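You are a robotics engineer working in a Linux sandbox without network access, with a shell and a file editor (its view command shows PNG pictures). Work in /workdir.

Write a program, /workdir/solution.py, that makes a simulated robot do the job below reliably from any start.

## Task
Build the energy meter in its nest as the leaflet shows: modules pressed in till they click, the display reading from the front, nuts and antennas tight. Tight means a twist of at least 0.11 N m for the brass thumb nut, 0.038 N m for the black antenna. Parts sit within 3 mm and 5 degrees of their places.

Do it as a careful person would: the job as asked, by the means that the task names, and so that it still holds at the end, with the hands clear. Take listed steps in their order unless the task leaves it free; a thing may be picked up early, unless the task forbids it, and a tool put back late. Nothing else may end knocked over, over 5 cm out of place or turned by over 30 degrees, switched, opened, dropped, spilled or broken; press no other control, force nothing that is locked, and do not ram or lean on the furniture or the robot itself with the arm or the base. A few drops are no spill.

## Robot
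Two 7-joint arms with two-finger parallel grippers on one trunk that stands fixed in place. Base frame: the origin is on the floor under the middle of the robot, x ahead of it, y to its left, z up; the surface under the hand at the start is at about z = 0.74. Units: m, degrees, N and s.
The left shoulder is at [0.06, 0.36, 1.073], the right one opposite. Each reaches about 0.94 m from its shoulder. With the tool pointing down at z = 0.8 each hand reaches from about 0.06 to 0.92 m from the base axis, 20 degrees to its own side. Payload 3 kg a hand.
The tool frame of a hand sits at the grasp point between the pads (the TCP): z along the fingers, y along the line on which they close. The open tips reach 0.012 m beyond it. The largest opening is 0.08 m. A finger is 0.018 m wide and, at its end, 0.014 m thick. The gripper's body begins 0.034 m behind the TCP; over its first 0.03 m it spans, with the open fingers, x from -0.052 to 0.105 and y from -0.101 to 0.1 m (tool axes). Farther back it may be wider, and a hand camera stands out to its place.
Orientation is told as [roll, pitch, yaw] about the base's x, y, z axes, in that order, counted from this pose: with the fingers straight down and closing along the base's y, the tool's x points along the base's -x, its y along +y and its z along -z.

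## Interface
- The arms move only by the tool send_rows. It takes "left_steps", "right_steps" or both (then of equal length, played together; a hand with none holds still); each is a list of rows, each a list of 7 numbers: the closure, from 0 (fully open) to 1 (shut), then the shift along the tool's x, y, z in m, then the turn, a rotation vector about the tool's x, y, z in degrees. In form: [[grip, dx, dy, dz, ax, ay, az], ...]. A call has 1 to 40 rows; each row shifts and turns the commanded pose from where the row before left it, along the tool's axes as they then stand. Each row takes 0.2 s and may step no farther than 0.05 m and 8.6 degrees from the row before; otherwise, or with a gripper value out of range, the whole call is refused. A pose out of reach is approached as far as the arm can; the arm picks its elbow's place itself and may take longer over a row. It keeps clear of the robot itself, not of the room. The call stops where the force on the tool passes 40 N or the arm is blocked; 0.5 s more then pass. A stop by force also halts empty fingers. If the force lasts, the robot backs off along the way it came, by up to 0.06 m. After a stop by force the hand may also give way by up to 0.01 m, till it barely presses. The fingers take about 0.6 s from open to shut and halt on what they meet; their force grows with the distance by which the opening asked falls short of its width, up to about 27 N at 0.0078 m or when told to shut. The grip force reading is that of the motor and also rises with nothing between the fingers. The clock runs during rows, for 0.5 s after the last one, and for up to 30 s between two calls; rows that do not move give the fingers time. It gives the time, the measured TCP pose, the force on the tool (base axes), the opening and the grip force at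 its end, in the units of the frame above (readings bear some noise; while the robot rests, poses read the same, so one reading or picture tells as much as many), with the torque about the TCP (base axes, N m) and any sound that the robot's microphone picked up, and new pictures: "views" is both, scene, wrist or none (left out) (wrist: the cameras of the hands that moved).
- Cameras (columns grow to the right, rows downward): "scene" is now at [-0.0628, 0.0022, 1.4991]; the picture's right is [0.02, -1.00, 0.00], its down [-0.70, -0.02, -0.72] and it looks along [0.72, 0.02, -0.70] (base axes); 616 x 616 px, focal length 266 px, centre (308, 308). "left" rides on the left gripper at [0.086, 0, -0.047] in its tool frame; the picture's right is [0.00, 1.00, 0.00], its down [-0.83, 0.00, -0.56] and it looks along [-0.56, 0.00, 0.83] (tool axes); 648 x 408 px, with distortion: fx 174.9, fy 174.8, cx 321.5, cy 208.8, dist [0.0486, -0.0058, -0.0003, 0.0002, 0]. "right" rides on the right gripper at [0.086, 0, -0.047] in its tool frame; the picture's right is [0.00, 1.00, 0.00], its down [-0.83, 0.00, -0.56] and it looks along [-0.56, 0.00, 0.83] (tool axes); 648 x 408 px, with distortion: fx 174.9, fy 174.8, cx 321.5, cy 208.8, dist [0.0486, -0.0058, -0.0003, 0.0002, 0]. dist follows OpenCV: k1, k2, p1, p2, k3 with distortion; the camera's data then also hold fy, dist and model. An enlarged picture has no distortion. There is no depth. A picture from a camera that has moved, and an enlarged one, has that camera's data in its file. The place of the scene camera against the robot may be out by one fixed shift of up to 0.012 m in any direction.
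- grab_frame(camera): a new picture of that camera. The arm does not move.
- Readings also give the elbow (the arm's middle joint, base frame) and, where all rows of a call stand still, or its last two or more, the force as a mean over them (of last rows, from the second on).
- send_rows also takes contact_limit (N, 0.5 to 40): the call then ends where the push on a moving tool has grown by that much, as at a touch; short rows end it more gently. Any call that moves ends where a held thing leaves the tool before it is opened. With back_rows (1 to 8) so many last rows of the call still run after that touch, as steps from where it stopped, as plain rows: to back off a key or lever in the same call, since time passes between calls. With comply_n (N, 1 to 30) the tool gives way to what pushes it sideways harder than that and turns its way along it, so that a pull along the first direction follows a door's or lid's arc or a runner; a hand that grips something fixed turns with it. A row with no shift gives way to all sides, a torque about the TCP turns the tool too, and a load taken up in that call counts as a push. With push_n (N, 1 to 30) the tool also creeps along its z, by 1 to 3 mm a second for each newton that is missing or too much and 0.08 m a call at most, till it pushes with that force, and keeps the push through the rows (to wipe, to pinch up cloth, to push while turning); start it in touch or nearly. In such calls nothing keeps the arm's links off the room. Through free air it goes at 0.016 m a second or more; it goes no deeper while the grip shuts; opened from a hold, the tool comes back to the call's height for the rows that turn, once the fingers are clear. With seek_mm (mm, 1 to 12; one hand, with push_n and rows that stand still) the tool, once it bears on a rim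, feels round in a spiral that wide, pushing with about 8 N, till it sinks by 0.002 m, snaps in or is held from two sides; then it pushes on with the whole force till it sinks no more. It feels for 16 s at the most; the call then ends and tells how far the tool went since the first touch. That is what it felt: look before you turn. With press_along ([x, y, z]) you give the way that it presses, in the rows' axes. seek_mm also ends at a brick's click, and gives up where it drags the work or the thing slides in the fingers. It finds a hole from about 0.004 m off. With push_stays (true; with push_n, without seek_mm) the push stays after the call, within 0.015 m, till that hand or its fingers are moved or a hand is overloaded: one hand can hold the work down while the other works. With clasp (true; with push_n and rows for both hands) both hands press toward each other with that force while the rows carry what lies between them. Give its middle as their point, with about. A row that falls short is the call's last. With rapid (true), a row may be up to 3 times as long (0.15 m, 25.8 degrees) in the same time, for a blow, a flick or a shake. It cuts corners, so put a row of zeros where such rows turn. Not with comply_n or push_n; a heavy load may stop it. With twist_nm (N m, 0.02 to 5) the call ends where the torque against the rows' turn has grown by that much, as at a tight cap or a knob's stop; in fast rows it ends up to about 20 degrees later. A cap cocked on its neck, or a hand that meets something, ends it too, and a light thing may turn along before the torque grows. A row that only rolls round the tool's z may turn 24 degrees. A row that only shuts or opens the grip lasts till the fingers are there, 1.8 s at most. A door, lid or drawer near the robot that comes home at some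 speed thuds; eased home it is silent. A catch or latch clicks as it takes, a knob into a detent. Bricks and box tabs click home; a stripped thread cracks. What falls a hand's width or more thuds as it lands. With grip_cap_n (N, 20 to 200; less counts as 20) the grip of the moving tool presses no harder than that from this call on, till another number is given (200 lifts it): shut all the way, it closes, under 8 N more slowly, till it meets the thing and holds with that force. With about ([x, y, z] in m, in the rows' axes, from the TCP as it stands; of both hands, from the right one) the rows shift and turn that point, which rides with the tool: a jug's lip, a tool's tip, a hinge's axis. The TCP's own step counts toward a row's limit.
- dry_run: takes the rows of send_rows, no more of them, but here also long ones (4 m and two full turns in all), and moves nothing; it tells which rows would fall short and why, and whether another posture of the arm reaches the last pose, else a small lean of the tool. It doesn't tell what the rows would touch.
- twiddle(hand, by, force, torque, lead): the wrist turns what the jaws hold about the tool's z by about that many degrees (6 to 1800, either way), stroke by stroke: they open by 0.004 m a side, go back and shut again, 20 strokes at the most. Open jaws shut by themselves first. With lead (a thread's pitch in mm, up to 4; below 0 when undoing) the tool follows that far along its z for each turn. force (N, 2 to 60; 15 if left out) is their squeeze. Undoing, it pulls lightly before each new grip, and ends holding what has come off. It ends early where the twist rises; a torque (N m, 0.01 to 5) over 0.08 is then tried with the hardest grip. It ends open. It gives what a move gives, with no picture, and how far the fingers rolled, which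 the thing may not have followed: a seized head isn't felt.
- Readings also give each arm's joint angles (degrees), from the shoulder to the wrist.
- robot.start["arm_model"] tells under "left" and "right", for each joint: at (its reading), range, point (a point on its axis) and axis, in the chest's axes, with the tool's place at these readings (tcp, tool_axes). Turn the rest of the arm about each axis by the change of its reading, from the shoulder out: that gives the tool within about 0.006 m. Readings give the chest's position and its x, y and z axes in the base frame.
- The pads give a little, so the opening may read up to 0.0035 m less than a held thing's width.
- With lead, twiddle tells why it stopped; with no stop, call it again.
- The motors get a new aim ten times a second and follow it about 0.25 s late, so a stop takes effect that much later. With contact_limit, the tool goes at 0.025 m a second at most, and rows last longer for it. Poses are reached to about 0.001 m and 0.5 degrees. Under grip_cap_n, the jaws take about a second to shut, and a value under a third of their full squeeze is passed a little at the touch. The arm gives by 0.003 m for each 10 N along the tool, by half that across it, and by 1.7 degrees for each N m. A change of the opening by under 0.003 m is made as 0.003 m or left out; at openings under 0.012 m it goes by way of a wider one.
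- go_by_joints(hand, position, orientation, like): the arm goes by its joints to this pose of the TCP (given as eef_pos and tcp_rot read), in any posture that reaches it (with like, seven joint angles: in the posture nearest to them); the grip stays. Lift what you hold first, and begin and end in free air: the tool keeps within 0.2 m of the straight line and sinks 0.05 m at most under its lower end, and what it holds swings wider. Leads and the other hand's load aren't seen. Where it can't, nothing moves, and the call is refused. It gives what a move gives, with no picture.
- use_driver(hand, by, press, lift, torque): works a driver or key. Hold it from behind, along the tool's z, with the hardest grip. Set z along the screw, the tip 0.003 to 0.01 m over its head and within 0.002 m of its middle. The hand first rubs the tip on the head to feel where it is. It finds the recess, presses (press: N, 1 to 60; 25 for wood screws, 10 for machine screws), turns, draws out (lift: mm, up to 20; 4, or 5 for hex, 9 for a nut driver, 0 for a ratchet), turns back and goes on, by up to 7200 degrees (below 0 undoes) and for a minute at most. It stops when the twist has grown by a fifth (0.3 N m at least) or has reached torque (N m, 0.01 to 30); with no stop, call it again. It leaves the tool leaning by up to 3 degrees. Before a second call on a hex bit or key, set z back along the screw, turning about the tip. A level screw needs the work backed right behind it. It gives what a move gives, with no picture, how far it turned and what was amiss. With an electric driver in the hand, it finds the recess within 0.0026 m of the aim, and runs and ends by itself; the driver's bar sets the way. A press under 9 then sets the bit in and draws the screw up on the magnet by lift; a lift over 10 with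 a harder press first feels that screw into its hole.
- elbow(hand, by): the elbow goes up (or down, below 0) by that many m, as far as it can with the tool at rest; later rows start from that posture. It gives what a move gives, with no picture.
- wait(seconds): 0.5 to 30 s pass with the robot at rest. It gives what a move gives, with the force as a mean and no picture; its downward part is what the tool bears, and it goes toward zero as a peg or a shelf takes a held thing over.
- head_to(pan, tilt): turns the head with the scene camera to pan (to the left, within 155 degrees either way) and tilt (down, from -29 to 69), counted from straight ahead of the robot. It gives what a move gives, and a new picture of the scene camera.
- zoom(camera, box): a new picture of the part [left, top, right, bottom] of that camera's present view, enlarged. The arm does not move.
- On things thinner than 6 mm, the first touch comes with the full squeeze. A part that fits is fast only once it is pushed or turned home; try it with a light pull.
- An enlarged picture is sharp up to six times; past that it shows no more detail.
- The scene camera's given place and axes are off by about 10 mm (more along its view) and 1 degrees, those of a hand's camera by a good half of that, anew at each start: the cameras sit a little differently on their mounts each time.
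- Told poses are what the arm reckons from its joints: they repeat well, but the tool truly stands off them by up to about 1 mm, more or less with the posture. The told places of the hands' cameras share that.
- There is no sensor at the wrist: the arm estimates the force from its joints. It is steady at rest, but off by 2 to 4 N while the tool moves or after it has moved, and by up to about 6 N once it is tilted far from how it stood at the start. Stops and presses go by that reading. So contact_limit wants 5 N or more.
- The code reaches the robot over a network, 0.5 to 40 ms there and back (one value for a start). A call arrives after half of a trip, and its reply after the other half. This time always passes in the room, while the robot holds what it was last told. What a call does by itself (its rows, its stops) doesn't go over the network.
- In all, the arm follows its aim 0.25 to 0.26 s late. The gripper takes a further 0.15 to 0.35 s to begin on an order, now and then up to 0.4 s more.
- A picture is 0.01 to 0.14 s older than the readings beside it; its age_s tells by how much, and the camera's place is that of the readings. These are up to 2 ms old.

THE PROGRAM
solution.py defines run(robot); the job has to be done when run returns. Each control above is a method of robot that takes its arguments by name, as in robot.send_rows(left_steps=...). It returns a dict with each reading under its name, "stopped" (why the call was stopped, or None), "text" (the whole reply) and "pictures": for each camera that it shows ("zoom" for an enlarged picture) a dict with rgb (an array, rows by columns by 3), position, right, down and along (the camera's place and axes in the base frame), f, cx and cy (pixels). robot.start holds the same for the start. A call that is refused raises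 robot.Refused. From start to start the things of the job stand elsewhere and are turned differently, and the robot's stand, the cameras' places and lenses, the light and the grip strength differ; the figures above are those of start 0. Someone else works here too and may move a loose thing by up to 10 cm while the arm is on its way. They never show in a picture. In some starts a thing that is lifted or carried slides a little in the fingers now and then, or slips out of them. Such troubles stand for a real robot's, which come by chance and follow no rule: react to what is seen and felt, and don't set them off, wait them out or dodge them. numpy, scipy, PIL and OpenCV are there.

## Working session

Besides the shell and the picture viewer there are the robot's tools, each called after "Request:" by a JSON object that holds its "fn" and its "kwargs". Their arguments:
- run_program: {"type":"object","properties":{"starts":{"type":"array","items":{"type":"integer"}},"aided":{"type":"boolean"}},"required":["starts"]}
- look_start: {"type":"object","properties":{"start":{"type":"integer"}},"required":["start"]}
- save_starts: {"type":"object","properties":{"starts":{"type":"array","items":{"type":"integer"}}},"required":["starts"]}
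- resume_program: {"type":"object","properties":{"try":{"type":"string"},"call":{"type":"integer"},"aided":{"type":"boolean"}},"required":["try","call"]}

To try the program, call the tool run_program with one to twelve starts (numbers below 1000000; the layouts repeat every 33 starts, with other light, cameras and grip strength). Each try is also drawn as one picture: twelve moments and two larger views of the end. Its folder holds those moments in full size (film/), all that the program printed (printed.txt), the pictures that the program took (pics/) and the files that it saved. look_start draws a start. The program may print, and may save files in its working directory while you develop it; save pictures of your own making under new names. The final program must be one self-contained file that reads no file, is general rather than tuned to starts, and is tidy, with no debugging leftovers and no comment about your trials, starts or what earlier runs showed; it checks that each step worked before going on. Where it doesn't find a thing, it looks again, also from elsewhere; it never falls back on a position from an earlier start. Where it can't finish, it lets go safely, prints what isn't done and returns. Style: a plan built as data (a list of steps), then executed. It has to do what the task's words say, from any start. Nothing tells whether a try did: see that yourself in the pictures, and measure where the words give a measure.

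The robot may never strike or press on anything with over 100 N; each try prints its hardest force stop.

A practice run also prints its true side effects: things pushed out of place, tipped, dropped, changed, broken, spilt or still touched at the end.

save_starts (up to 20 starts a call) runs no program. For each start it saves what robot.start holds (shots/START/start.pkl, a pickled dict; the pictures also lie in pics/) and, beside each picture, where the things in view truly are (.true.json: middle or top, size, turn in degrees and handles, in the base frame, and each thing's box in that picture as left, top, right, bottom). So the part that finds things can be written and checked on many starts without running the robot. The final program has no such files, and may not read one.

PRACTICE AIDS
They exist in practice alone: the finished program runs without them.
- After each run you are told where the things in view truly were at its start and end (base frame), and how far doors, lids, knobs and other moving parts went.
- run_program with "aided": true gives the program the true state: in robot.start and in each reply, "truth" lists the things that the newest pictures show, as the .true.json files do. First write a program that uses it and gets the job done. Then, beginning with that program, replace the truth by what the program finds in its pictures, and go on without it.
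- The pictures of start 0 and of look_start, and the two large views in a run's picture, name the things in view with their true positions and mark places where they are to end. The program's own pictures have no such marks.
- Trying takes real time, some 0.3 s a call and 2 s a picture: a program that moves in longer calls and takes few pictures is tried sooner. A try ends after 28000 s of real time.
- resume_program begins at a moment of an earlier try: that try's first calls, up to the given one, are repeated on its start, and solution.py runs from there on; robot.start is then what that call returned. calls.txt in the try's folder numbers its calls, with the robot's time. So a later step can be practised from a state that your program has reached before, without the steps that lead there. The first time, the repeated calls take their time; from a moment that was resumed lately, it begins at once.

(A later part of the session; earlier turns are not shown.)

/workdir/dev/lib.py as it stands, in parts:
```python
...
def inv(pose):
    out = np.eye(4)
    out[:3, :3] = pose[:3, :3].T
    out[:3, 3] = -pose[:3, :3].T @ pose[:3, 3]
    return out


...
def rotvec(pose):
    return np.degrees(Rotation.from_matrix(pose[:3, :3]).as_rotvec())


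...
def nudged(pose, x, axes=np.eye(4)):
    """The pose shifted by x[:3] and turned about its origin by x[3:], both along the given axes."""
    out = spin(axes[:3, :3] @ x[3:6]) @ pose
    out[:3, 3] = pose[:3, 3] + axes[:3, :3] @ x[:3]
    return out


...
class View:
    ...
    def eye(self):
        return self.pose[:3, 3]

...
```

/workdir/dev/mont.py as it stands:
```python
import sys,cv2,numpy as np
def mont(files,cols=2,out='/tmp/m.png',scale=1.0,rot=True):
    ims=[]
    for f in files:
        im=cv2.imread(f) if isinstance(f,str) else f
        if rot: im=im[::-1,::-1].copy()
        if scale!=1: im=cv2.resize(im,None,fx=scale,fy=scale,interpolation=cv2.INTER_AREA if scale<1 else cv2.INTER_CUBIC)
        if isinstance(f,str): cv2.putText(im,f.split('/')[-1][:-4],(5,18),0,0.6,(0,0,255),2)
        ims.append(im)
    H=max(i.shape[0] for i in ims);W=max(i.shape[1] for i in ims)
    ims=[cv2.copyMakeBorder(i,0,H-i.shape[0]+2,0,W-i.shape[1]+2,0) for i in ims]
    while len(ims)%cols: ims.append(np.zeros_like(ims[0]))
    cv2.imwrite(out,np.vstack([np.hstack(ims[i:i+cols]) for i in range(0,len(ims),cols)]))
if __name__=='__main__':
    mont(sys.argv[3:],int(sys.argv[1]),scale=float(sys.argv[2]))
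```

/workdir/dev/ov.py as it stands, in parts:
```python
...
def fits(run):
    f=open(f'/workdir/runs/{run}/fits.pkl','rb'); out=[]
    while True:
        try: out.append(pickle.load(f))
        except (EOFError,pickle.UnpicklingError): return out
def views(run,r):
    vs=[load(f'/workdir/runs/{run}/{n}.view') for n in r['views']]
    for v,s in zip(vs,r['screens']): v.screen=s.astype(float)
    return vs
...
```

```bash
cd /workdir/dev; cat src/70_workplace.py src/80_job.py
```

```text
# ---------------------------------------------------------------- keeping track of the workplace

STOCK = {POWER: 1, LOGIC: 1, COVER: 1, TRANSFORMER: 3, NUT: 4, ANTENNA: 2, SUPPLY: 1, DISPLAY: 1, RADIO: 1, SPACER: 4}


class Lost(Trouble):
    """A part is not where it was last seen."""


class Part:
    """A part's pose; belief holds, for each of its guises, the evidence that this is how it truly lies."""

    def __init__(self, kind, pose):
        self.kind, self.frame = kind, pose
        self.belief = np.zeros(len(kind.guises))

    @property
    def pose(self):
        return self.frame @ self.kind.guises[self.belief.argmax()]

    @pose.setter
    def pose(self, pose):
        self.frame = pose @ inv(self.kind.guises[self.belief.argmax()])

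    @property
    def solid(self):
        return self.pose @ self.kind.solid

    @property
    def sure(self):
        return len(self.belief) == 1 or np.diff(np.sort(self.belief))[-1] > 0.3

    def found_at(self, pose):
        """Take a new pose; what is known of the mark is kept if the part has not moved."""
        nearest = min((pose @ guise @ alike for guise in self.kind.guises for alike in self.kind.alike),
                      key=lambda variant: apart(variant, self.pose)[1])
        distance, turned = apart(nearest, self.pose)
        if self.belief.any() and distance < 8 and turned < 20:
            self.pose = nearest
        else:
            self.frame, self.belief = pose, 0 * self.belief
        if self.kind is TRANSFORMER:
            self.belief += [0.25 * (abs((self.frame @ guise)[:3, 2] @ pose[:3, 2]) > 0.7) for guise in self.kind.guises]

    def read_mark(self, view):
        for i, guise in enumerate(self.kind.guises if self.kind.mark is not None else ()):
            score, facing = mark_match(self.kind, view, self.frame @ guise)
            self.belief[i] += max(facing - 0.25, 0) * max((score - 0.28) / 0.08, -1.5)


class Workplace:
    """Knows where the bench and the parts are, and moves the arms among them."""

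    def __init__(self, robot):
        self.arms = [Arm(robot, "left"), Arm(robot, "right")]
        self.head = Camera(robot, "scene")
        self.loose, self.fitted, self.dismissed = [], [], []
        self.held = self.move = None
        self.bench, self.leaflet = None, LEAFLET_ON_BENCH

    @property
    def nest(self):
        return self.bench @ NEST_ON_BENCH

    def obstacles(self, but=None):
        parts = [part.solid for part in self.loose + self.fitted if part is not but and part is not self.held]
        return np.concatenate([self.bench @ FIXTURES, self.bench @ self.leaflet @ LEAFLET, self.nest @ NEST.solid, *parts])

    def travel(self, arm, goal):
        """Bring an arm's tool to the goal; the other arm makes room first."""
        for other in self.arms:
            if other is not arm:
                self.drive(other, other.park)
        self.drive(arm, goal)

    def drive(self, arm, goal):
        distance, turned = apart(arm.aim, goal)
        if distance > 4 or turned > 2:
            load = [inv(self.move.grasp) @ self.held.kind.solid] if self.held and arm is self.move.arm else []
            arm.go(*route(arm, goal, np.concatenate([HAND, fingers(arm.gap), *load]), self.obstacles()))
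        elif distance > 0.05 or turned > 0.05:
            arm.go(goal)

    def park(self):
        for arm in self.arms:
            self.drive(arm, arm.park)

    def picture(self, arm, points, but=None):
        """A picture of the points from an arm's camera, with all that may hide them."""
        view = arm.look(points)
        view.screen = np.concatenate([view.screen, self.obstacles(but)[2:]])
        return view

    def visit(self, arms, point, distance, yaw, slant, but=None):
        """Bring a camera to where it sees the point; the arm that carries it."""
        arm, pose = viewpoint(arms, point, distance, yaw, slant, self.obstacles(but))
        self.travel(arm, pose)
        arm.settle()
        return arm

    def take_bearings(self):
        """Calibrate the cameras, and find the mat, the nest and the leaflet."""
        for arm in self.arms:
            arm.go(tool_pose((520, arm.side * 200, 1000), 0, 30))
            arm.calibrate()
            arm.go(arm.park)
        seen = self.find_mat()
        self.bench = shift(*seen[:2, 3], TABLE_HEIGHT) @ turn("z", heading(seen))
        nests = [self.find_nest(arm) for arm in self.arms]
        self.bench = nudged(nests[0], np.r_[(nests[1] - nests[0])[:3, 3] / 2, 0, 0, 0]) @ inv(NEST_ON_BENCH)
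        told = camera_pose(self.head.lens)
        self.head.error = inv(told) @ self.bench @ inv(seen) @ told

    def find_mat(self):
        """The pose of the bench as the head's camera sees it."""
        _, whole = self.head.zoom(np.zeros(2), self.head.size)
        hsv = cv2.cvtColor(whole.rgb * np.float32(0.6 / np.median(whole.rgb, axis=(0, 1))), cv2.COLOR_RGB2HSV)
        labels, _ = ndimage.label(colour((195, 235), (0.3, 0.75))(hsv))
        rows, columns = np.nonzero(labels == np.bincount(labels.ravel())[1:].argmax() + 1)
        centre, sides, yaw = cv2.minAreaRect(np.float32(whole.at_height(np.c_[columns, rows], TABLE_HEIGHT + 8)[:, :2]))
        bench = shift(*centre, TABLE_HEIGHT) @ turn("z", wrap(yaw + 90 * (sides[0] > sides[1]), 180)) @ shift(-MAT[0, 3], 0, 0)
        _, view = self.head.zoom(*self.head.frame(camera_pose(self.head.lens), corners(bench @ box(190, 400, 0))))
        fit = fit_pose([view], seen_edges(bench_edges), bench, [30, 30, 15, 1, 1, 2], (20, 12, 8, 5, 3, 2, 2))
        if fit.share < 0.5:
            raise Trouble("the mat is not to be seen")
        self.head.balance(view, apply(fit.pose, ON_MAT), MAT_COLOUR)
        return fit.pose

    def find_nest(self, arm):
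        self.visit([arm], self.nest[:3, 3], 330, -90 * arm.side, 20)
        view = arm.look(corners(self.nest @ box(125, 65, (0, 60))))
        arm.camera.balance(view, apply(self.bench, ON_MAT), MAT_COLOUR)
        shifts = spots(np.arange(-24, 25, 2), np.arange(-24, 25, 2), 0)
        edges = placed(self.nest, nest_edges(apply(inv(self.nest), view.eye)))
        start = shift(*shifts[edge_support(view, edges + np.c_[shifts, 0 * shifts][:, None]).argmax()]) @ self.nest
        fit = fit_pose([view], seen_edges(nest_edges), start, [5, 5, 3, 0.02, 0.02, 2], (5, 3, 2, 1.2, 0.8, 0.8))
        if fit.share < 0.55:
            raise Trouble("the nest is not to be seen")
        return fit.pose

    def survey(self):
        """Find all loose parts with the head's camera."""
        self.park()
        told = camera_pose(self.head.lens)
        tiles = [self.bench @ shift(x, y, 0) @ box(185, 165, 0) for x, y, _ in spots((-210, 140), (-290, 0, 290), 0)]
        view = mosaic([self.head.zoom(*self.head.frame(told, corners(tile)))[1] for tile in tiles])
        self.leaflet = shift(0, leaflet_offset(view, self.bench), 0) @ LEAFLET_ON_BENCH
        self.loose = []
        places = blobs(view, self.bench[2, 3] + 16)
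        for kind, count in STOCK.items():
            missing = count - sum(part.kind is kind for part in self.fitted)
            fits = detect(kind, view, self.bench, places, self.obstacles()[2:]) if missing else []
            fits.sort(key=lambda fit: -fit.share * 0.5 ** sum(
                other is kind and np.linalg.norm(place - fit.pose[:3, 3]) < 15 for other, place in self.dismissed))
            self.loose += [Part(kind, fit.pose) for fit in fits[:missing]]

    def inspect(self, part):
        """Find a loose part's pose, and the side with its mark, from close by."""
        kind, place = part.kind, part.pose[:3, 3]
        arms = sorted(self.arms, key=lambda arm: arm.strain(tool_pose(place)[None])[0] - 0.001 * arm.side * place[1] + 0.4 * arm.parked)
        distance = 130 + kind.radius
        arm = self.visit(arms, place, distance, 0, 45 if kind is ANTENNA else 28, part)
        view = self.picture(arm, corners(shift(*place) @ box(*3 * [0.8 * kind.radius + 14])), part)
        fit = locate(kind, view, self.bench, place, 14)
        if fit.share < 0.1:
            self.dismissed.append((kind, place))
            raise Lost(f"the {kind.name} is not where it was seen")
        part.found_at(fit.pose)
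        part.read_mark(view)
        for i in np.argsort(-part.belief, kind="stable"):
            top = (part.frame @ kind.guises[i])[:3, 2]
            if not part.sure and abs(top[2]) < 0.7:
                arm = self.visit([arm], part.pose[:3, 3], distance, np.degrees(np.arctan2(-top[1], -top[0])), 52, part)
                self.look_again(arm, part)

    def look_again(self, arm, part):
        """Improve what is known of a loose part by a picture from where the arm rests."""
        kind = part.kind
        view = self.picture(arm, corners(part.pose @ box(*(np.abs(kind.hull).max(0) + 7))), part)
        seen = Matcher(kind, view, part.pose[:3, 3], 4).match(part.pose)
        if seen.share < 0.15:
            raise Lost(f"the {kind.name} has been moved")
        part.pose = refine(kind, view, part.pose).pose
        part.read_mark(view)


# ---------------------------------------------------------------- the job

@dataclass
class Step:
    """What is done with a part: its place in the nest's frame, how far above that it first meets the meter, its torque."""
    action: str
    kind: Kind
    at: tuple = None
    entry: float = 0.0
    torque: float = 0.0


PLAN = [
    *2 * [Step("set_aside", ANTENNA)],
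    Step("lay", POWER, (0, 0, 6), 52.6),
    Step("press", SUPPLY, (-54, 0, 14), 3.8),
    *(Step("press", TRANSFORMER, (x, 0, 15.5), 3.8) for x in (-22, 2, 26)),
    *(Step("lay", SPACER, (*stud, 18), 51) for stud in STUDS),
    Step("lay", LOGIC, (0, 0, 31.6), 27),
    Step("press", DISPLAY, (-48, 0, 38.1), 3.8),
    Step("press", RADIO, (22, 0, 37.8), 3.8),
    Step("lay", COVER, (-15, 0, 49.6), 25.4),
    *(Step("screw", NUT, (*stud, 56.1), 7.4, 0.11) for stud in STUDS),
    *(Step("screw", ANTENNA, (*post, 72.6), 6.5, 0.038) for post in POSTS),
]
HOVER = 40.0
TRIES = 5


class Job(Workplace):
    """Carries out the steps of the plan."""

    def stages(self, part, rows=(-205, -265)):
        """Free places at the front of the table, those that are near and have room round them first."""
        places = apply(self.bench, spots(rows, np.arange(-240, 301, 60), 0))
        others = np.concatenate([other.solid for other in self.loose if other is not part] + [self.nest @ NEST.solid])
        room = [clearance(np.array([[shift(*place) @ box(half, half, (2, 40))] for place in places]), others)
                for half in (part.kind.radius + 25, 75, 105)]
        cost = np.linalg.norm(places - part.pose[:3, 3], axis=1) - 4 * (np.maximum(room[1], 0) + np.maximum(room[2], 0))
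        return [places[i] for i in np.argsort(cost) if room[0][i] > 0]

    def fetch(self, part, target, fitting):
        """Take a part so that it can be put at the target, if need be by setting it down and taking it anew."""
        for _ in range(7):
            self.inspect(part)
            move = plan_move(self.arms, part.kind, part.pose, target, fitting, self.stages(part)[:4], self.obstacles(part))
            self.take(part, move)
            if move.last:
                return
            self.set_down(move.goal)
        raise Trouble(f"the {part.kind.name} does not come to lie right")

    def take(self, part, move):
        arm = move.arm
        arm.opening = min(move.width + 2 * ROOM, FULL_GAP)
        self.travel(arm, raised(part.pose @ move.grasp, HOVER))
        arm.settle()
        guise = part.belief.argmax()
        self.look_again(arm, part)
        if part.belief.argmax() != guise:
            raise Trouble(f"the {part.kind.name} lies the other way round")
        tool = part.pose @ move.grasp
        arm.go(raised(tool, HOVER - 3))
        if arm.feel(tool, 9):
            raise Trouble(f"the fingers met something on the way to the {part.kind.name}")
        arm.settle()
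        move.grasp = inv(part.pose) @ arm.pose
        arm.grip(0, rows=3)
        self.held, self.move = part, move
        if not self.holds():
            raise Lost(f"the fingers missed the {part.kind.name}")
        arm.go(raised(arm.aim, 25), step=10)

    def holds(self):
        return -4.5 < self.move.arm.gap - self.move.width < 2

    def release(self):
        arm, part = self.move.arm, self.held
        part.pose = arm.pose @ inv(self.move.grasp)
        self.held = None
        arm.grip(min(self.move.width + 2 * ROOM, FULL_GAP), rows=3)
        arm.go(raised(arm.aim, 25), step=10)

    def set_down(self, goal):
        arm = self.move.arm
        self.travel(arm, raised(goal @ self.move.grasp, 20))
        arm.settle()
        self.check_hold()
        arm.feel(raised(goal @ self.move.grasp, -0.8), 6, step=2)
        self.release()

    def check_hold(self):
        """Find how the held part sits in the fingers; the picture that shows it."""
        arm, kind = self.move.arm, self.held.kind
        pose = arm.pose @ inv(self.move.grasp)
        view = self.picture(arm, corners(pose @ box(*(np.abs(kind.hull).max(0) + 6))))
        fit = fit_pose([view], seen_edges(kind.edges), view.tool @ inv(self.move.grasp), [0.7, 0.3, 0.7, 0.3, 2, 0.3],
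                       (2.5, 1.5, 1, 0.6, 0.4), axes=view.tool)
        if not self.holds():
            raise Lost(f"the {kind.name} has slipped from the fingers")
        self.move.grasp = inv(fit.pose) @ view.tool
        return view

    def present(self, step):
        """Fetch a part and hold it just above its place; the pose of the tool at which it is home."""
        base = Part(NEST, self.nest)
        if step.action == "press" or step.kind is ANTENNA:
            base = [part for part in self.fitted if part.kind in (POWER, LOGIC)][-1]
        target = base.pose @ shift(0, 0, -(inv(self.nest) @ base.pose)[2, 3]) @ shift(*step.at)
        self.fetch(self.choose(step.kind), target, True)
        arm, place, pose = self.move.arm, inv(base.pose) @ self.move.goal, base.pose
        for _ in range(2):
            self.travel(arm, raised(pose @ place @ self.move.grasp, step.entry + 5))
            arm.settle()
            views = [self.check_hold(), self.picture(arm, corners(pose @ box(97, 34, (0, 57 * (base.kind is NEST)))))]
            for view in views:
                view.screen = np.concatenate([view.screen, view.tool @ inv(self.move.grasp) @ step.kind.solid])
            pose = fit_pose(views, seen_edges(base.kind.edges), base.pose, [1.5, 1.5, 1, 0.2, 0.2, 0.5], (2.5, 1.5, 1, 0.6, 0.4)).pose
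            if apart(arm.pose, raised(pose @ place @ self.move.grasp, step.entry + 5))[0] < 2.5:
                break
        home = pose @ place @ self.move.grasp
        arm.go(raised(home, step.entry + 4))
        arm.settle()
        return home

    def choose(self, kind):
        """The loose part of a kind that stands most in the way."""
        parts = [part for part in self.loose if part.kind is kind]
        if not parts:
            raise Lost(f"no {kind.name} is to be seen")
        return min(parts, key=lambda part: np.linalg.norm(part.pose[:3, 3] - self.nest[:3, 3]))

    def finish(self):
        part = self.held
        self.release()
        self.loose.remove(part)
        self.fitted.append(part)

    def set_aside(self, step):
        """Stand an antenna well away from everything else, for behind the nest it blocks the hands."""
        part = self.choose(step.kind)
        others = np.array([other.pose[:3, 3] for other in self.loose if other is not part] + [apply(self.bench, (-200, -180, 0))])
        places = [place for place in self.stages(part, (-260, -320))
                  if min(arm.strain(tool_pose(place + 70 * UP)[None])[0] for arm in self.arms) < 0.3]
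        place = max(places, key=lambda place: np.linalg.norm(others - place, axis=1).min())
        self.fetch(part, resting(step.kind, np.eye(4), place), False)
        self.set_down(self.move.goal)

    def lay(self, step):
        home = self.present(step)
        arm = self.move.arm
        arm.feel(raised(home, step.entry - 4), 10, step=1.5)
        arm.feel(raised(home, -1), 10)
        arm.settle()
        if arm.pose[2, 3] - home[2, 3] > 2:
            raise Trouble(f"the {step.kind.name} does not go down")
        self.finish()

    def press(self, step):
        home = self.present(step)
        arm = self.move.arm
        arm.feel(raised(home, 0), 7, step=1)
        arm.settle()
        arm.play([arm.aim] * 15, push_n=25)
        arm.play([raised(arm.aim, h) for h in (4, 9, 13, 13)])
        arm.settle()
        arm.aim = arm.pose.copy()
        self.finish()

    def screw(self, step):
        home = self.present(step)
        arm = self.move.arm
        arm.feel(raised(home, 0), 5, step=1)
        arm.settle()
        for _ in range(3):
            arm.read(arm.robot.twiddle(hand=arm.name, by=1080, force=15, torque=1.3 * step.torque, lead=0.8))
        arm.aim = arm.pose.copy()
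        self.finish()
```

```bash
cd /workdir/dev; cat rec.py d_first.py d_res.py d_cal.py ov.py calls.py
```

```text
# ---- dev recorder
import pickle as _pk, sys as _sys, time as _time, traceback as _tb, os as _os, functools as _ft
np.set_printoptions(precision=2,suppress=True,linewidth=200)
_log=open('log.txt','w',buffering=1); _t0=_time.time(); _R=[None]
def L(*a): print('%4d %4.0fs'%(_R[0].n if _R[0] else 0,_time.time()-_t0),*a,file=_log)
def D(T): return f'{T[:3,3].round(1)} y{heading(T):.1f} t{angle(T[:3,2],UP):.1f}'
def DT(T): return f'{T[:3,3].round(1)} {tool_angles(T).round(1)}'
class Rec:
    def __init__(s,robot):
        s._r=robot; s.start=robot.start; s.Refused=robot.Refused; s.n=0; s.f=open('calls.pkl','wb'); s.k=0; _R[0]=s
        _pk.dump(('start',{},s._slim(robot.start)),s.f)
    def _slim(s,r):
        r=dict(r); r['pictures']={k:{a:b for a,b in p.items() if a!='rgb'} for k,p in (r.get('pictures') or {}).items()}; return r
    def __getattr__(s,name):
        def call(**kw):
            s.n+=1
            r=getattr(s._r,name)(**kw); _pk.dump((name,kw,s._slim(r)),s.f); s.f.flush()
            h=kw.get('hand') or ('left' if 'left_steps' in kw else 'right' if 'right_steps' in kw else None)
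            odd=[l for l in r['text'].split('\n') if l and not l.startswith(('clock','left_','right_','left joints','right joints','chest','head pan','truth'))]
            opts={k:v for k,v in kw.items() if not k.endswith('_steps')}
            if name!='zoom' and h and (odd or opts and opts!={'contact_limit':9} or r['stopped']):
                L('   .',name,opts,np.array(r[h+'_eef_pos'])*1000,'F',r[h+'_contact_force'],'gap %.1f'%(r[h+'_finger_gap']*1000),'|'.join(odd)[:400])
            elif name=='wait' and odd: L('   . wait','|'.join(odd)[:300])
            return r
        return call
def keep(name,view,**more):
    d={k:v for k,v in vars(view).items() if k in ('pose','f','centre','screen','tool')}
    d['rgb']=cv2.imencode('.jpg',np.clip(view.rgb*200,0,255).round().astype(np.uint8),[1,97,cv2.IMWRITE_JPEG_SAMPLING_FACTOR,0x111111])[1]; d['white']=200; d.update(more); _pk.dump(d,open(name+'.view','wb'))
def _nm(v):
    if not hasattr(v,'name'): v.name='v%04d'%_R[0].n; _R[0].k+=1; v.name+='' if not _os.path.exists(v.name+'.view') else '_%d'%_R[0].k; keep(v.name,v)
    return v.name
_fits=open('fits.pkl','wb')
def _rec(tag,kind,views,pose,**more):
    _pk.dump(dict(tag=tag,kind=kind,views=[_nm(v) for v in views],pose=pose,n=_R[0].n,screens=[v.screen.astype('f4') for v in views],**more),_fits); _fits.flush()
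def _wrap(owner,name,after):
    f=owner[name] if isinstance(owner,dict) else getattr(owner,name)
    @_ft.wraps(f)
    def g(*a,**k):
        t=_time.time(); r=f(*a,**k); after(r,_time.time()-t,*a,**k); return r
    if isinstance(owner,dict): owner[name]=g
    else: setattr(owner,name,g)
_G=globals(); _KINDS={k:v for k,v in _G.items() if isinstance(v,Kind)}
_se=seen_edges
def seen_edges(edges):
    f=_se(edges); f.kind=([n for n,k in _KINDS.items() if k.edges is edges]+['BENCH'])[0]; return f
def _kn(kind): return [n for n,k in _KINDS.items() if k is kind][0]
def _fp(r,t,views,edges_in,prior,*a,**k):
    who=_sys._getframe(2).f_code.co_name
    if who in ('locate','refine','fitted'): return
    kind=getattr(edges_in,'kind',None); ax=k.get('axes',np.eye(4))
    L('  fit',who,kind,'%.2f'%r.share,D(r.pose),'moved',(r.pose-prior)[:3,3]@ax[:3,:3],rotvec(r.pose@inv(prior))@ax[:3,:3]); _rec(who,kind,views,r.pose,prior=prior,share=r.share)
_wrap(_G,'fit_pose',_fp)
_wrap(_G,'locate',lambda r,t,kind,view,bench,place,reach: (L('  locate',kind.name,'%.2f'%r.share,D(r.pose),'off',r.pose[:3,3]-place),_rec('locate',_kn(kind),[view],r.pose,place=place,bench=bench,share=r.share)))
_wrap(_G,'refine',lambda r,t,kind,view,pose: (L('  refine',kind.name,'%.2f'%r.share,D(r.pose),'moved',(r.pose-pose)[:3,3],'match %.2f'%Matcher(kind,view,pose[:3,3],4).match(pose).share),_rec('refine',_kn(kind),[view],r.pose,prior=pose,share=r.share)))
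_wrap(_G,'detect',lambda r,t,kind,view,bench,*a: (L('  detect',kind.name,'%.0fs'%t,' '.join('%.2f'%f.share for f in r[:STOCK[kind]+2])),[_rec('detect',_kn(kind),[view],f.pose,bench=bench,share=f.share) for f in r[:STOCK[kind]]]))
_wrap(_G,'plan_move',lambda m,t,*a: L('  plan %.0fs'%t,m.arm.name,DT(a[2]@m.grasp),'>',DT(m.goal@m.grasp),'w',m.width,'last',m.last,'cost %.1f'%m.cost))
_wrap(Part,'read_mark',lambda r,t,p,view: p.kind.mark is not None and L('  mark',[np.round(mark_match(p.kind,view,p.frame@g),2).tolist() for g in p.kind.guises],p.belief))
class _P(_pk.Pickler):
    def persistent_id(s,o): return _kn(o) if isinstance(o,Kind) else 'robot' if isinstance(o,Rec) else None
class _U(_pk.Unpickler):
    def persistent_load(s,i): return _R[0] if i=='robot' else _KINDS[i]
    def find_class(s,m,n): return _G[n] if n in ('Job','Arm','Camera','Part','Move') else super().find_class(m,n)
def _plain(o):
    if isinstance(o,(Job,Arm,Camera,Part,Move)): return o
def snap(job,tag):
    import types
    mod=_sys.modules.setdefault(__name__,types.ModuleType(__name__))
    for n in ('Job','Arm','Camera','Part','Move'): setattr(mod,n,_G[n])
    for c in [job.head]+[a.camera for a in job.arms]: c.lens={k:v for k,v in c.lens.items() if k!='rgb'}
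    for a in job.arms: a.reply=_R[0]._slim(a.reply)
    with open(f'state_{tag}.pkl','wb') as f: _P(f).dump((_R[0].n,job))
    L('SNAP',tag,'call',_R[0].n)
def unsnap(path):
    n,job=_U(open(path,'rb')).load(); _R[0].n=n; return job
def run(robot):
    robot=Rec(robot); job=Job(robot)
    try:
        job.take_bearings(); job.survey(); L('leaflet',job.leaflet[1,3],'bench',D(job.bench))
        for i,step in enumerate(PLAN[:4]):
            snap(job,i); L('STEP',i,step.action,step.kind.name)
            getattr(job,step.action)(step)
        snap(job,4); job.park()
    except Exception: L(_tb.format_exc())
def run(robot):
    robot=Rec(robot); job=unsnap('/workdir/runs/@RUN@/state_@I@.pkl')
    try:
        for i,step in list(enumerate(PLAN))[@I@:@J@]:
            snap(job,i); L('STEP',i,step.action,step.kind.name)
            getattr(job,step.action)(step)
        snap(job,i+1); job.park()
    except Exception: L(_tb.format_exc()[-900:])
def run(robot):
    robot=Rec(robot); job=Job(robot)
    try:
        job.take_bearings(); job.survey()
        for arm in job.arms:
            c=job.nest[:3,3]; mid=np.degrees(np.arctan2(*(c-arm.shoulder)[1::-1]))-45*arm.side
            P=[tool_pose(c+[0,0,h],mid+y) for h,ys in ((110,(-135,-90,-45,0,45,90,135)),(230,(135,45,-45,-135))) for y in ys]
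            P+=[tool_pose(c+[0,0,110],y,p) for y,p in ((0,-25),(0,25),(-90*arm.side,30),(-90*arm.side,-20))]
            for T in P:
                if arm.strain(T[None])[0]>0.9: continue
                try: job.travel(arm,T)
                except Trouble as e: L(e); continue
                arm.settle(); v=job.picture(arm,corners(job.nest@box(100,36,(0,58))))
                fit_pose([v],seen_edges(nest_edges),job.nest,[3,3,3,.5,.5,2],(3,2,1.2,.8,.6))
        job.park()
    except Exception: L(_tb.format_exc()[-900:])
"""ov.py RUN COLS SIZE sel...   sel: call numbers a-b, tag or KIND names (all must match); 'raw' = no dots, 'wide' = whole picture"""
from dv import *
def fits(run):
    f=open(f'/workdir/runs/{run}/fits.pkl','rb'); out=[]
    while True:
        try: out.append(pickle.load(f))
        except (EOFError,pickle.UnpicklingError): return out
def views(run,r):
    vs=[load(f'/workdir/runs/{run}/{n}.view') for n in r['views']]
    for v,s in zip(vs,r['screens']): v.screen=s.astype(float)
    return vs
def tile(v,k,pose,size,label,raw=False,margin=1.25):
    p=v.aimed_at(pose[:3,3],k.radius*margin,k.radius*margin*2/size); return upright(v,bgr(p) if raw else drawn(p,k,pose),label)
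if __name__=='__main__':
    sel=sys.argv[4:]; ims=[]; size=int(sys.argv[3])
    for run in sys.argv[1].split(','):
      for r in fits(run):
        rng=[s for s in sel if s[0].isdigit()]; tags=[s for s in sel if s.islower() and s not in('raw','wide','last')]; kinds=[s for s in sel if s.isupper()]
        if rng and not any(int(s.split('-')[0])<=r['n']<=int(s.split('-')[-1]) for s in rng): continue
        if tags and r['tag'] not in tags or kinds and r['kind'] not in kinds or r['kind'] in (None,'BENCH'): continue
        for v in views(run,r)[-1 if 'last' in sel else 0:]:
            k=getattr(lib,r['kind']); lab=f"{r['n']} {r['tag'][:6]} {r['share']:.2f}"
            ims.append(cv2.resize(upright(v,bgr(v) if 'raw' in sel else drawn(v,k,r['pose']),lab),None,fx=size/v.rgb.shape[1],fy=size/v.rgb.shape[1]) if 'wide' in sel else tile(v,k,r['pose'],size,lab,'raw' in sel))
    mont(ims,int(sys.argv[2]),rot=False); print(len(ims))
import pickle,sys,numpy as np
np.set_printoptions(precision=1,suppress=True,linewidth=200)
def calls(run):
    f=open(f'/workdir/runs/{run}/calls.pkl','rb'); out=[]
    while True:
        try: out.append(pickle.load(f))
        except EOFError: return out
if __name__=='__main__':
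    C=calls(sys.argv[1]); h=sys.argv[2]
    for i in range(int(sys.argv[3]),int(sys.argv[4])+1):
        n,kw,r=C[i]; rows=kw.get(h+'_steps'); o={k:v for k,v in kw.items() if not k.endswith('_steps')}
        if n=='zoom': continue
        print(i,n,o,(len(rows),np.sum(rows,0)[1:4]*1000,np.sum(rows,0)[4:]) if rows else '','t',r['clock'],np.array(r[h+'_eef_pos'])*1000,r[h+'_tcp_rot'],'F',r[h+'_contact_force'],r[h+'_ft_torque'],'gap',r[h+'_finger_gap'],r[h+'_grasp_force'],r['stopped'])
        if len(sys.argv)>5: print('    ',[l for l in r['text'].split('\n') if not l.startswith(('left_','right_','ch','cl','head'))],[k for k in r if not k.startswith(('left_','right_','ch','cl','head'))])
```

```bash
cd /workdir/dev; cat dv.py ba2.py; cat ../runs/014_start3/log.txt | cut -c1-200 | head -70; cat ../shots/3/pics/000_scene.true.json | head -c 1500
```

```text
import pickle,sys,cv2,numpy as np,glob,os
sys.path.insert(0,'/workdir/dev')
from mont import mont
import lib
from lib import *
np.set_printoptions(precision=2,suppress=True,linewidth=160)
def load(f):
    d=pickle.load(open(f,'rb')); rgb=cv2.imdecode(d.pop('rgb'),1).astype(np.float32)/d.pop('white',255)
    v=View(rgb,d.pop('pose'),d.pop('f'),d.pop('centre'),d.pop('screen',np.empty((0,4,4))),d.pop('tool')); v.more=d; v.name=os.path.basename(f)[:-5]; return v
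def bgr(v,up=1):
    im=np.ascontiguousarray(np.clip(v.rgb*255,0,255).astype(np.uint8)[...,::-1])
    return cv2.resize(im,None,fx=up,fy=up,interpolation=cv2.INTER_CUBIC) if up!=1 else im
def upright(v,im,label=None):
    if v.tool is not None: im=im[::-1,::-1].copy()
    cv2.putText(im,label or getattr(v,'name',''),(5,18),0,0.6,(0,0,255),2); return im
def dots(v,im,pts,col=(0,255,255),up=1,r=1):
    for p in v.pixels(np.asarray(pts)[:,:3]): cv2.circle(im,tuple(int(round(c*16)) for c in (p+.5)*up-.5),int(r*16),col,-1,cv2.LINE_AA,4)
    return im
def show(vs,cols=2,scale=1.0,out='/tmp/m.png'):
    mont([upright(v,bgr(v)) for v in vs],cols,out,scale,False)
def drawn(v,kind,pose,im=None,col=(0,255,255),up=1):
    if im is None: im=bgr(v,up)
    e=placed(pose,(kind.edges if hasattr(kind,'edges') else kind)(apply(inv(pose),v.eye))); return dots(v,im,e[v.shows(e[:,:3])],col,up)
def desc(T):
    return f'{T[:3,3].round(1)} yaw {heading(T):.1f} tilt {angle(T[:3,2],UP):.1f}'
if __name__=='__main__':
    show([load(f) for f in sys.argv[3:]],int(sys.argv[1]),float(sys.argv[2]))
import sys; sys.path.insert(0,'/workdir/dev')
from geo import *
D='/workdir/runs/006_start0/'
G=[[0.735+b,0.22-a,0.7586] for a in(-.08,.05) for b in(-.021,.021)]
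c,s=np.cos(np.radians(33)),np.sin(np.radians(33))
G+=[[0.599+c*a-s*b,0.212+s*a+c*b,0.757] for a in(-.08,.05) for b in(-.021,.021)]
G=np.array(G); obs=[]; pics={}
for k in range(9):
    for n in('green','purple'):
        p=load(D+f'v{k}_{n}.pkl'); pics[k,n]=p; p['position']=p['pose'][0]+p['pose'][1]@np.array([.0863,0,-.0467])
        for uv,W,ax in rings(Cam(p)):
            d=np.linalg.norm(G[:,:2]-W,axis=1); j=d.argmin()
            if d[j]<0.018 and 7<min(ax)<13: obs.append((k,n,j,uv))
print(len(obs))
def res(x):
    d=x[:6]; P=x[6:30].reshape(8,3); e=x[30:].reshape(9,6)
    cams={key:Cam(p,d+e[key[0]]) for key,p in pics.items()}
    r=[(cams[k,n].px(P[j])-uv)/0.25 for k,n,j,uv in obs]
    L=[(np.linalg.norm(P[a]-P[b])-l)/2e-5 for a,b,l in[(0,1,.042),(2,3,.042),(0,2,.13),(1,3,.13),(4,5,.042),(6,7,.042),(4,6,.13),(5,7,.13)]]
    return np.r_[np.ravel(r),L,(e/np.array([3e-4]*3+[5e-4]*3)).ravel()]
s=least_squares(res,np.r_[np.zeros(6),G.ravel(),np.zeros(54)],x_scale=1e-3,loss='soft_l1')
x=s.x; print('d',x[:3]*1000,np.degrees(x[3:6])); P=x[6:30].reshape(8,3); print(np.round(P*1000,2))
print('rms px',np.sqrt(np.mean(s.fun[:2*len(obs)]**2))*.25); print(np.round(x[30:].reshape(9,6)*[1e3,1e3,1e3,57.3,57.3,57.3],2))
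C=np.linalg.inv(s.jac.T@s.jac); print('sd',np.sqrt(np.diag(C))[:6]*[1e3,1e3,1e3,57.3,57.3,57.3])
for a,b in[(0,1),(2,3),(0,2),(1,3),(4,5),(6,7),(4,6),(5,7)]: print(round(np.linalg.norm(P[a]-P[b])*1000,2),end=' ')
pickle.dump((x[:6],x[30:].reshape(9,6),P),open('/workdir/dev/ba_tmp.pkl','wb'))
   7    8s   fit calibrate None 0.80 [ -2.1  -4.8 -12.4] y-0.2 t0.6 moved [ -2.14  -4.77 -12.39] [ 0.54 -0.35 -0.24]
  15   17s   fit calibrate None 0.98 [-7.1  4.9  0.5] y-0.1 t0.3 moved [-7.14  4.92  0.48] [-0.3  -0.11 -0.12]
  18   21s   fit find_mat BENCH 0.77 [646.4  70.5 760.1] y-0.5 t0.7 moved [-30.3    0.07  20.12] [-0.66 -0.2  -0.58]
  21   26s   fit find_nest NEST 0.95 [644.7  90.1 757. ] y-90.4 t0.0 moved [ 0.32 -0.37 -0.01] [-0.   -0.    0.08]
  25   33s   fit find_nest NEST 0.91 [645.8  87.3 756.2] y-90.0 t0.0 moved [-0.55  0.83 -0.76] [-0.   -0.    0.53]
  32   51s   detect power board 9s 0.35
  32   61s   detect logic board 10s 0.40
  32   79s   detect cover 19s 0.72 0.41 0.32
  32   85s   detect transformer 6s 0.83 0.83 0.79 0.74
  32   87s   detect thumb nut 2s 0.74 0.71 0.70 0.69
  32   94s   detect antenna 7s 0.84 0.84 0.26 0.26
  32  107s   detect supply module 13s 0.91 0.24 0.12
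  32  134s   detect display 27s 0.89 0.64 0.62
  32  144s   detect radio module 10s 0.76 0.48 0.48
  32  150s   detect spacer 7s 0.78 0.76 0.73 0.71 0.69 0.62
  35  182s   fit run NEST 0.82 [646.   88.3 757.3] y-90.4 t0.2 moved [ 0.74 -0.37  0.66] [ 0.03 -0.17  0.02]
  38  187s   fit run NEST 0.71 [645.8  89.  757.5] y-90.4 t0.2 moved [0.5  0.27 0.9 ] [ 0.   -0.18 -0.01]
  41  194s   fit run NEST 0.81 [645.2  89.5 756.7] y-90.3 t0.1 moved [-0.06  0.81  0.07] [-0.11 -0.08  0.1 ]
  44  198s   fit run NEST 0.87 [644.4  89.4 756.9] y-90.4 t0.1 moved [-0.87  0.71  0.24] [-0.13  0.03  0.08]
  47  204s   fit run NEST 0.84 [643.6  88.9 757.3] y-90.3 t0.1 moved [-1.65  0.16  0.68] [0.   0.1  0.16]
  50  209s   fit run NEST 0.86 [643.8  88.4 756.9] y-90.4 t0.1 moved [-1.48 -0.35  0.26] [-0.14  0.06  0.04]
  53  215s   fit run NEST 0.87 [644.4  87.7 756.6] y-90.4 t0.2 moved [-0.84 -1.03  0.02] [-0.22 -0.   -0.  ]
  56  219s   fit run NEST 0.89 [644.7  86.9 756.5] y-90.4 t0.2 moved [-0.6  -1.79 -0.16] [-0.19  0.04  0.02]
  59  226s   fit run NEST 0.91 [643.7  88.7 756.6] y-90.3 t0.1 moved [-1.56 -0.   -0.02] [-0.1   0.    0.13]
  62  232s   fit run NEST 0.93 [645.2  89.6 756.6] y-90.4 t0.1 moved [-0.02  0.87  0.02] [-0.05 -0.07 -0.  ]
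  65  239s   fit run NEST 0.88 [646.5  88.  756.5] y-90.5 t0.1 moved [ 1.26 -0.69 -0.17] [-0.07 -0.12 -0.05]
  68  251s   fit run NEST 0.83 [644.   88.6 757.1] y-90.2 t0.2 moved [-1.21 -0.07  0.44] [-0.15  0.06  0.22]
  71  257s   fit run NEST 0.81 [644.7  89.3 756.5] y-90.2 t0.0 moved [-0.6   0.62 -0.09] [0.02 0.04 0.22]
  74  266s   fit run NEST 0.96 [645.   88.3 756.3] y-90.4 t0.1 moved [-0.3  -0.4  -0.31] [0.05 0.03 0.04]
  78  280s   fit run NEST 0.96 [644.8  90.2 756.7] y-90.0 t0.2 moved [-0.41  1.52  0.07] [-0.12  0.11  0.43]
  81  285s   fit run NEST 0.88 [644.3  89.8 756.2] y-90.0 t0.1 moved [-0.95  1.03 -0.43] [-0.01  0.11  0.42]
  84  291s   fit run NEST 0.96 [644.5  88.9 756.3] y-90.0 t0.1 moved [-0.8   0.13 -0.31] [-0.02  0.06  0.39]
  87  296s   fit run NEST 0.94 [645.4  88.2 756.3] y-90.0 t0.2 moved [ 0.15 -0.52 -0.36] [-0.15 -0.03  0.41]
  90  302s   fit run NEST 0.92 [646.3  88.4 755.7] y-90.0 t0.1 moved [ 1.01 -0.35 -0.89] [-0.09 -0.06  0.41]
  93  308s   fit run NEST 0.91 [646.7  89.5 755.7] y-90.1 t0.1 moved [ 1.46  0.74 -0.95] [ 0.03 -0.09  0.36]
  96  313s   fit run NEST 0.89 [646.4  90.1 756.3] y-90.1 t0.1 moved [ 1.19  1.38 -0.35] [ 0.01 -0.08  0.36]
  99  318s   fit run NEST 0.97 [647.   89.7 755.9] y-90.0 t0.1 moved [ 1.72  0.95 -0.73] [-0.08 -0.01  0.4 ]
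 102  325s   fit run NEST 0.91 [646.6  88.1 756.4] y-90.0 t0.2 moved [ 1.34 -0.63 -0.24] [-0.11 -0.13  0.46]
 105  333s   fit run NEST 0.96 [644.6  88.4 756.2] y-90.0 t0.1 moved [-0.61 -0.37 -0.41] [-0.1   0.04  0.4 ]
 108  343s   fit run NEST 0.97 [645.3  90.  756.2] y-90.0 t0.1 moved [ 0.03  1.25 -0.43] [-0.09  0.09  0.42]
 111  351s   fit run NEST 0.82 [643.8  89.6 755.8] y-90.0 t0.0 moved [-1.5   0.84 -0.83] [-0.01  0.03  0.48]
 114  359s   fit run NEST 0.91 [645.2  88.1 755.9] y-90.0 t0.1 moved [-0.03 -0.64 -0.68] [-0.07 -0.03  0.47]
{"time_s": 0.0, "things": [{"name": "green power board", "centre": [0.736, 0.371, 0.765], "size": [0.18, 0.056, 0.017], "yaw": -93.0, "tilt": 0, "foot_top_z": [0.757, 0.774], "box": [181, 241, 234, 254]}, {"name": "purple logic board", "centre": [0.647, 0.32, 0.763], "size": [0.18, 0.056, 0.013], "yaw": -90.0, "tilt": 0, "foot_top_z": [0.757, 0.77], "box": [190, 258, 245, 271]}, {"name": "white meter cover", "centre": [0.515, 0.207, 0.753], "size": [0.146, 0.056, 0.018], "yaw": 139.0, "tilt": 4, "foot_top_z": [0.74, 0.767], "box": [222, 276, 268, 315]}, {"name": "cream spacer", "centre": [0.835, -0.201, 0.752], "size": [0.012, 0.012, 0.024], "yaw": -120.0, "tilt": 0, "foot_top_z": [0.74, 0.764]}, {"name": "cream spacer", "centre": [0.396, -0.195, 0.752], "size": [0.012, 0.012, 0.024], "yaw": -133.0, "tilt": 0, "foot_top_z": [0.74, 0.764], "box": [376, 322, 381, 330]}, {"name": "cream spacer", "centre": [0.817, -0.244, 0.752], "size": [0.012, 0.012, 0.024], "yaw": 87.0, "tilt": 0, "foot_top_z": [0.74, 0.764]}, {"name": "cream spacer", "centre": [0.65, -0.258, 0.76], "size": [0.012, 0.012, 0.024], "yaw": -71.0, "tilt": 0, "foot_top_z": [0.748, 0.772]}, {"name": "black supply module", "centre": [0.747, -0.075, 0.756], "size": [0.022, 0.034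, 0.016], "yaw": -90.0, "tilt": 0, "foot_top_z": [0.748, 0.764], "box": [328, 240, 334, 249]}, {"name": "blue transformer", "centre": [0.594, -0.133, 0.755], "size": [0.014, 0.02, 0.019], "yaw": 104.0, "tilt": 90, "foot_top_z": [0.748, 0.762], 
```

```bash
cd /workdir/dev; cat > t_bias.py <<'E'
from ov import *
from scipy.optimize import least_squares
for run in ['014_start0','014_start3','014_start5','014_start13']:
    R=[r for r in fits(run) if r['tag']=='run']
    data=[]
    for r in R:
        v=views(run,r)[0]; data.append((v.tool,r['pose'],r['n']))
    ns=[d[2] for d in data]
    cut=[i for i in range(1,len(ns)) if ns[i]-ns[i-1]>3]
    cut=min(cut,key=lambda i:abs(i-len(ns)/2))
    for name,dd in (('L',data[:cut]),('R',data[cut:])):
        P0=dd[0][1]
        def res(x):
            E=nudged(np.eye(4),x[:6]); P=nudged(P0,x[6:]); out=[]
            for T,Pf,_ in dd:
                Q=T@E@inv(T)@P
                out+= [(Pf-Q)[:3,3]/0.2, rotvec(Pf@inv(Q))/[0.1,0.1,0.05]]
            return np.concatenate(out)
        s=least_squares(res,np.zeros(12),loss='soft_l1')
        f=s.fun.reshape(-1,6)*[.2,.2,.2,.1,.1,.05]
        C=np.linalg.inv(s.jac.T@s.jac)
        print(run,name,len(dd),'E',s.x[:6],'sd',np.sqrt(np.diag(C))[:6],'P',nudged(P0,s.x[6:])[:3,3],'rms',f.std(0))
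E
./p t_bias.py
```

```text
014_start0 L 15 E [-0.36 -0.19 -0.36 -0.02  0.03 -0.03] sd [0.1  0.1  0.32 0.03 0.03 0.1 ] P [644.54 -10.59 755.87] rms [0.16 0.16 0.25 0.07 0.06 0.04]
014_start0 R 15 E [ 0.78  0.07 -1.61  0.02  0.1  -0.08] sd [0.1  0.09 0.27 0.03 0.03 0.1 ] P [644.91  -9.37 755.01] rms [0.14 0.33 0.32 0.06 0.04 0.08]
014_start3 L 14 E [ 0.84  0.02 -0.13  0.06  0.1   0.09] sd [0.11 0.1  0.36 0.03 0.03 0.11] P [644.88  88.5  756.56] rms [0.16 0.36 0.36 0.07 0.04 0.07]
014_start3 R 13 E [ 1.05  0.11 -1.13  0.02  0.06  0.23] sd [0.1  0.11 0.79 0.03 0.03 0.17] P [645.58  89.33 755.09] rms [0.21 0.23 0.27 0.06 0.04 0.03]
014_start5 L 15 E [ 0.26  0.05 -0.2  -0.03  0.06 -0.14] sd [0.1  0.09 0.28 0.03 0.03 0.09] P [645.18  39.88 756.61] rms [0.13 0.14 0.27 0.08 0.08 0.05]
014_start5 R 15 E [ 0.39  0.27 -1.11  0.01  0.06 -0.02] sd [0.09 0.09 0.24 0.03 0.03 0.09] P [644.98  39.31 755.02] rms [0.13 0.15 0.21 0.07 0.04 0.03]
014_start13 L 13 E [ 0.08  0.06 -0.3  -0.01  0.09  0.05] sd [0.11 0.1  0.43 0.03 0.03 0.15] P [695.03 -60.09 755.74] rms [0.11 0.15 0.31 0.08 0.06 0.05]
014_start13 R 15 E [ 0.85 -0.   -1.59 -0.02  0.02 -0.11] sd [0.1  0.09 0.31 0.03 0.03 0.1 ] P [695.33 -59.89 753.99] rms [0.21 0.18 0.3  0.07 0.04 0.04]
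```

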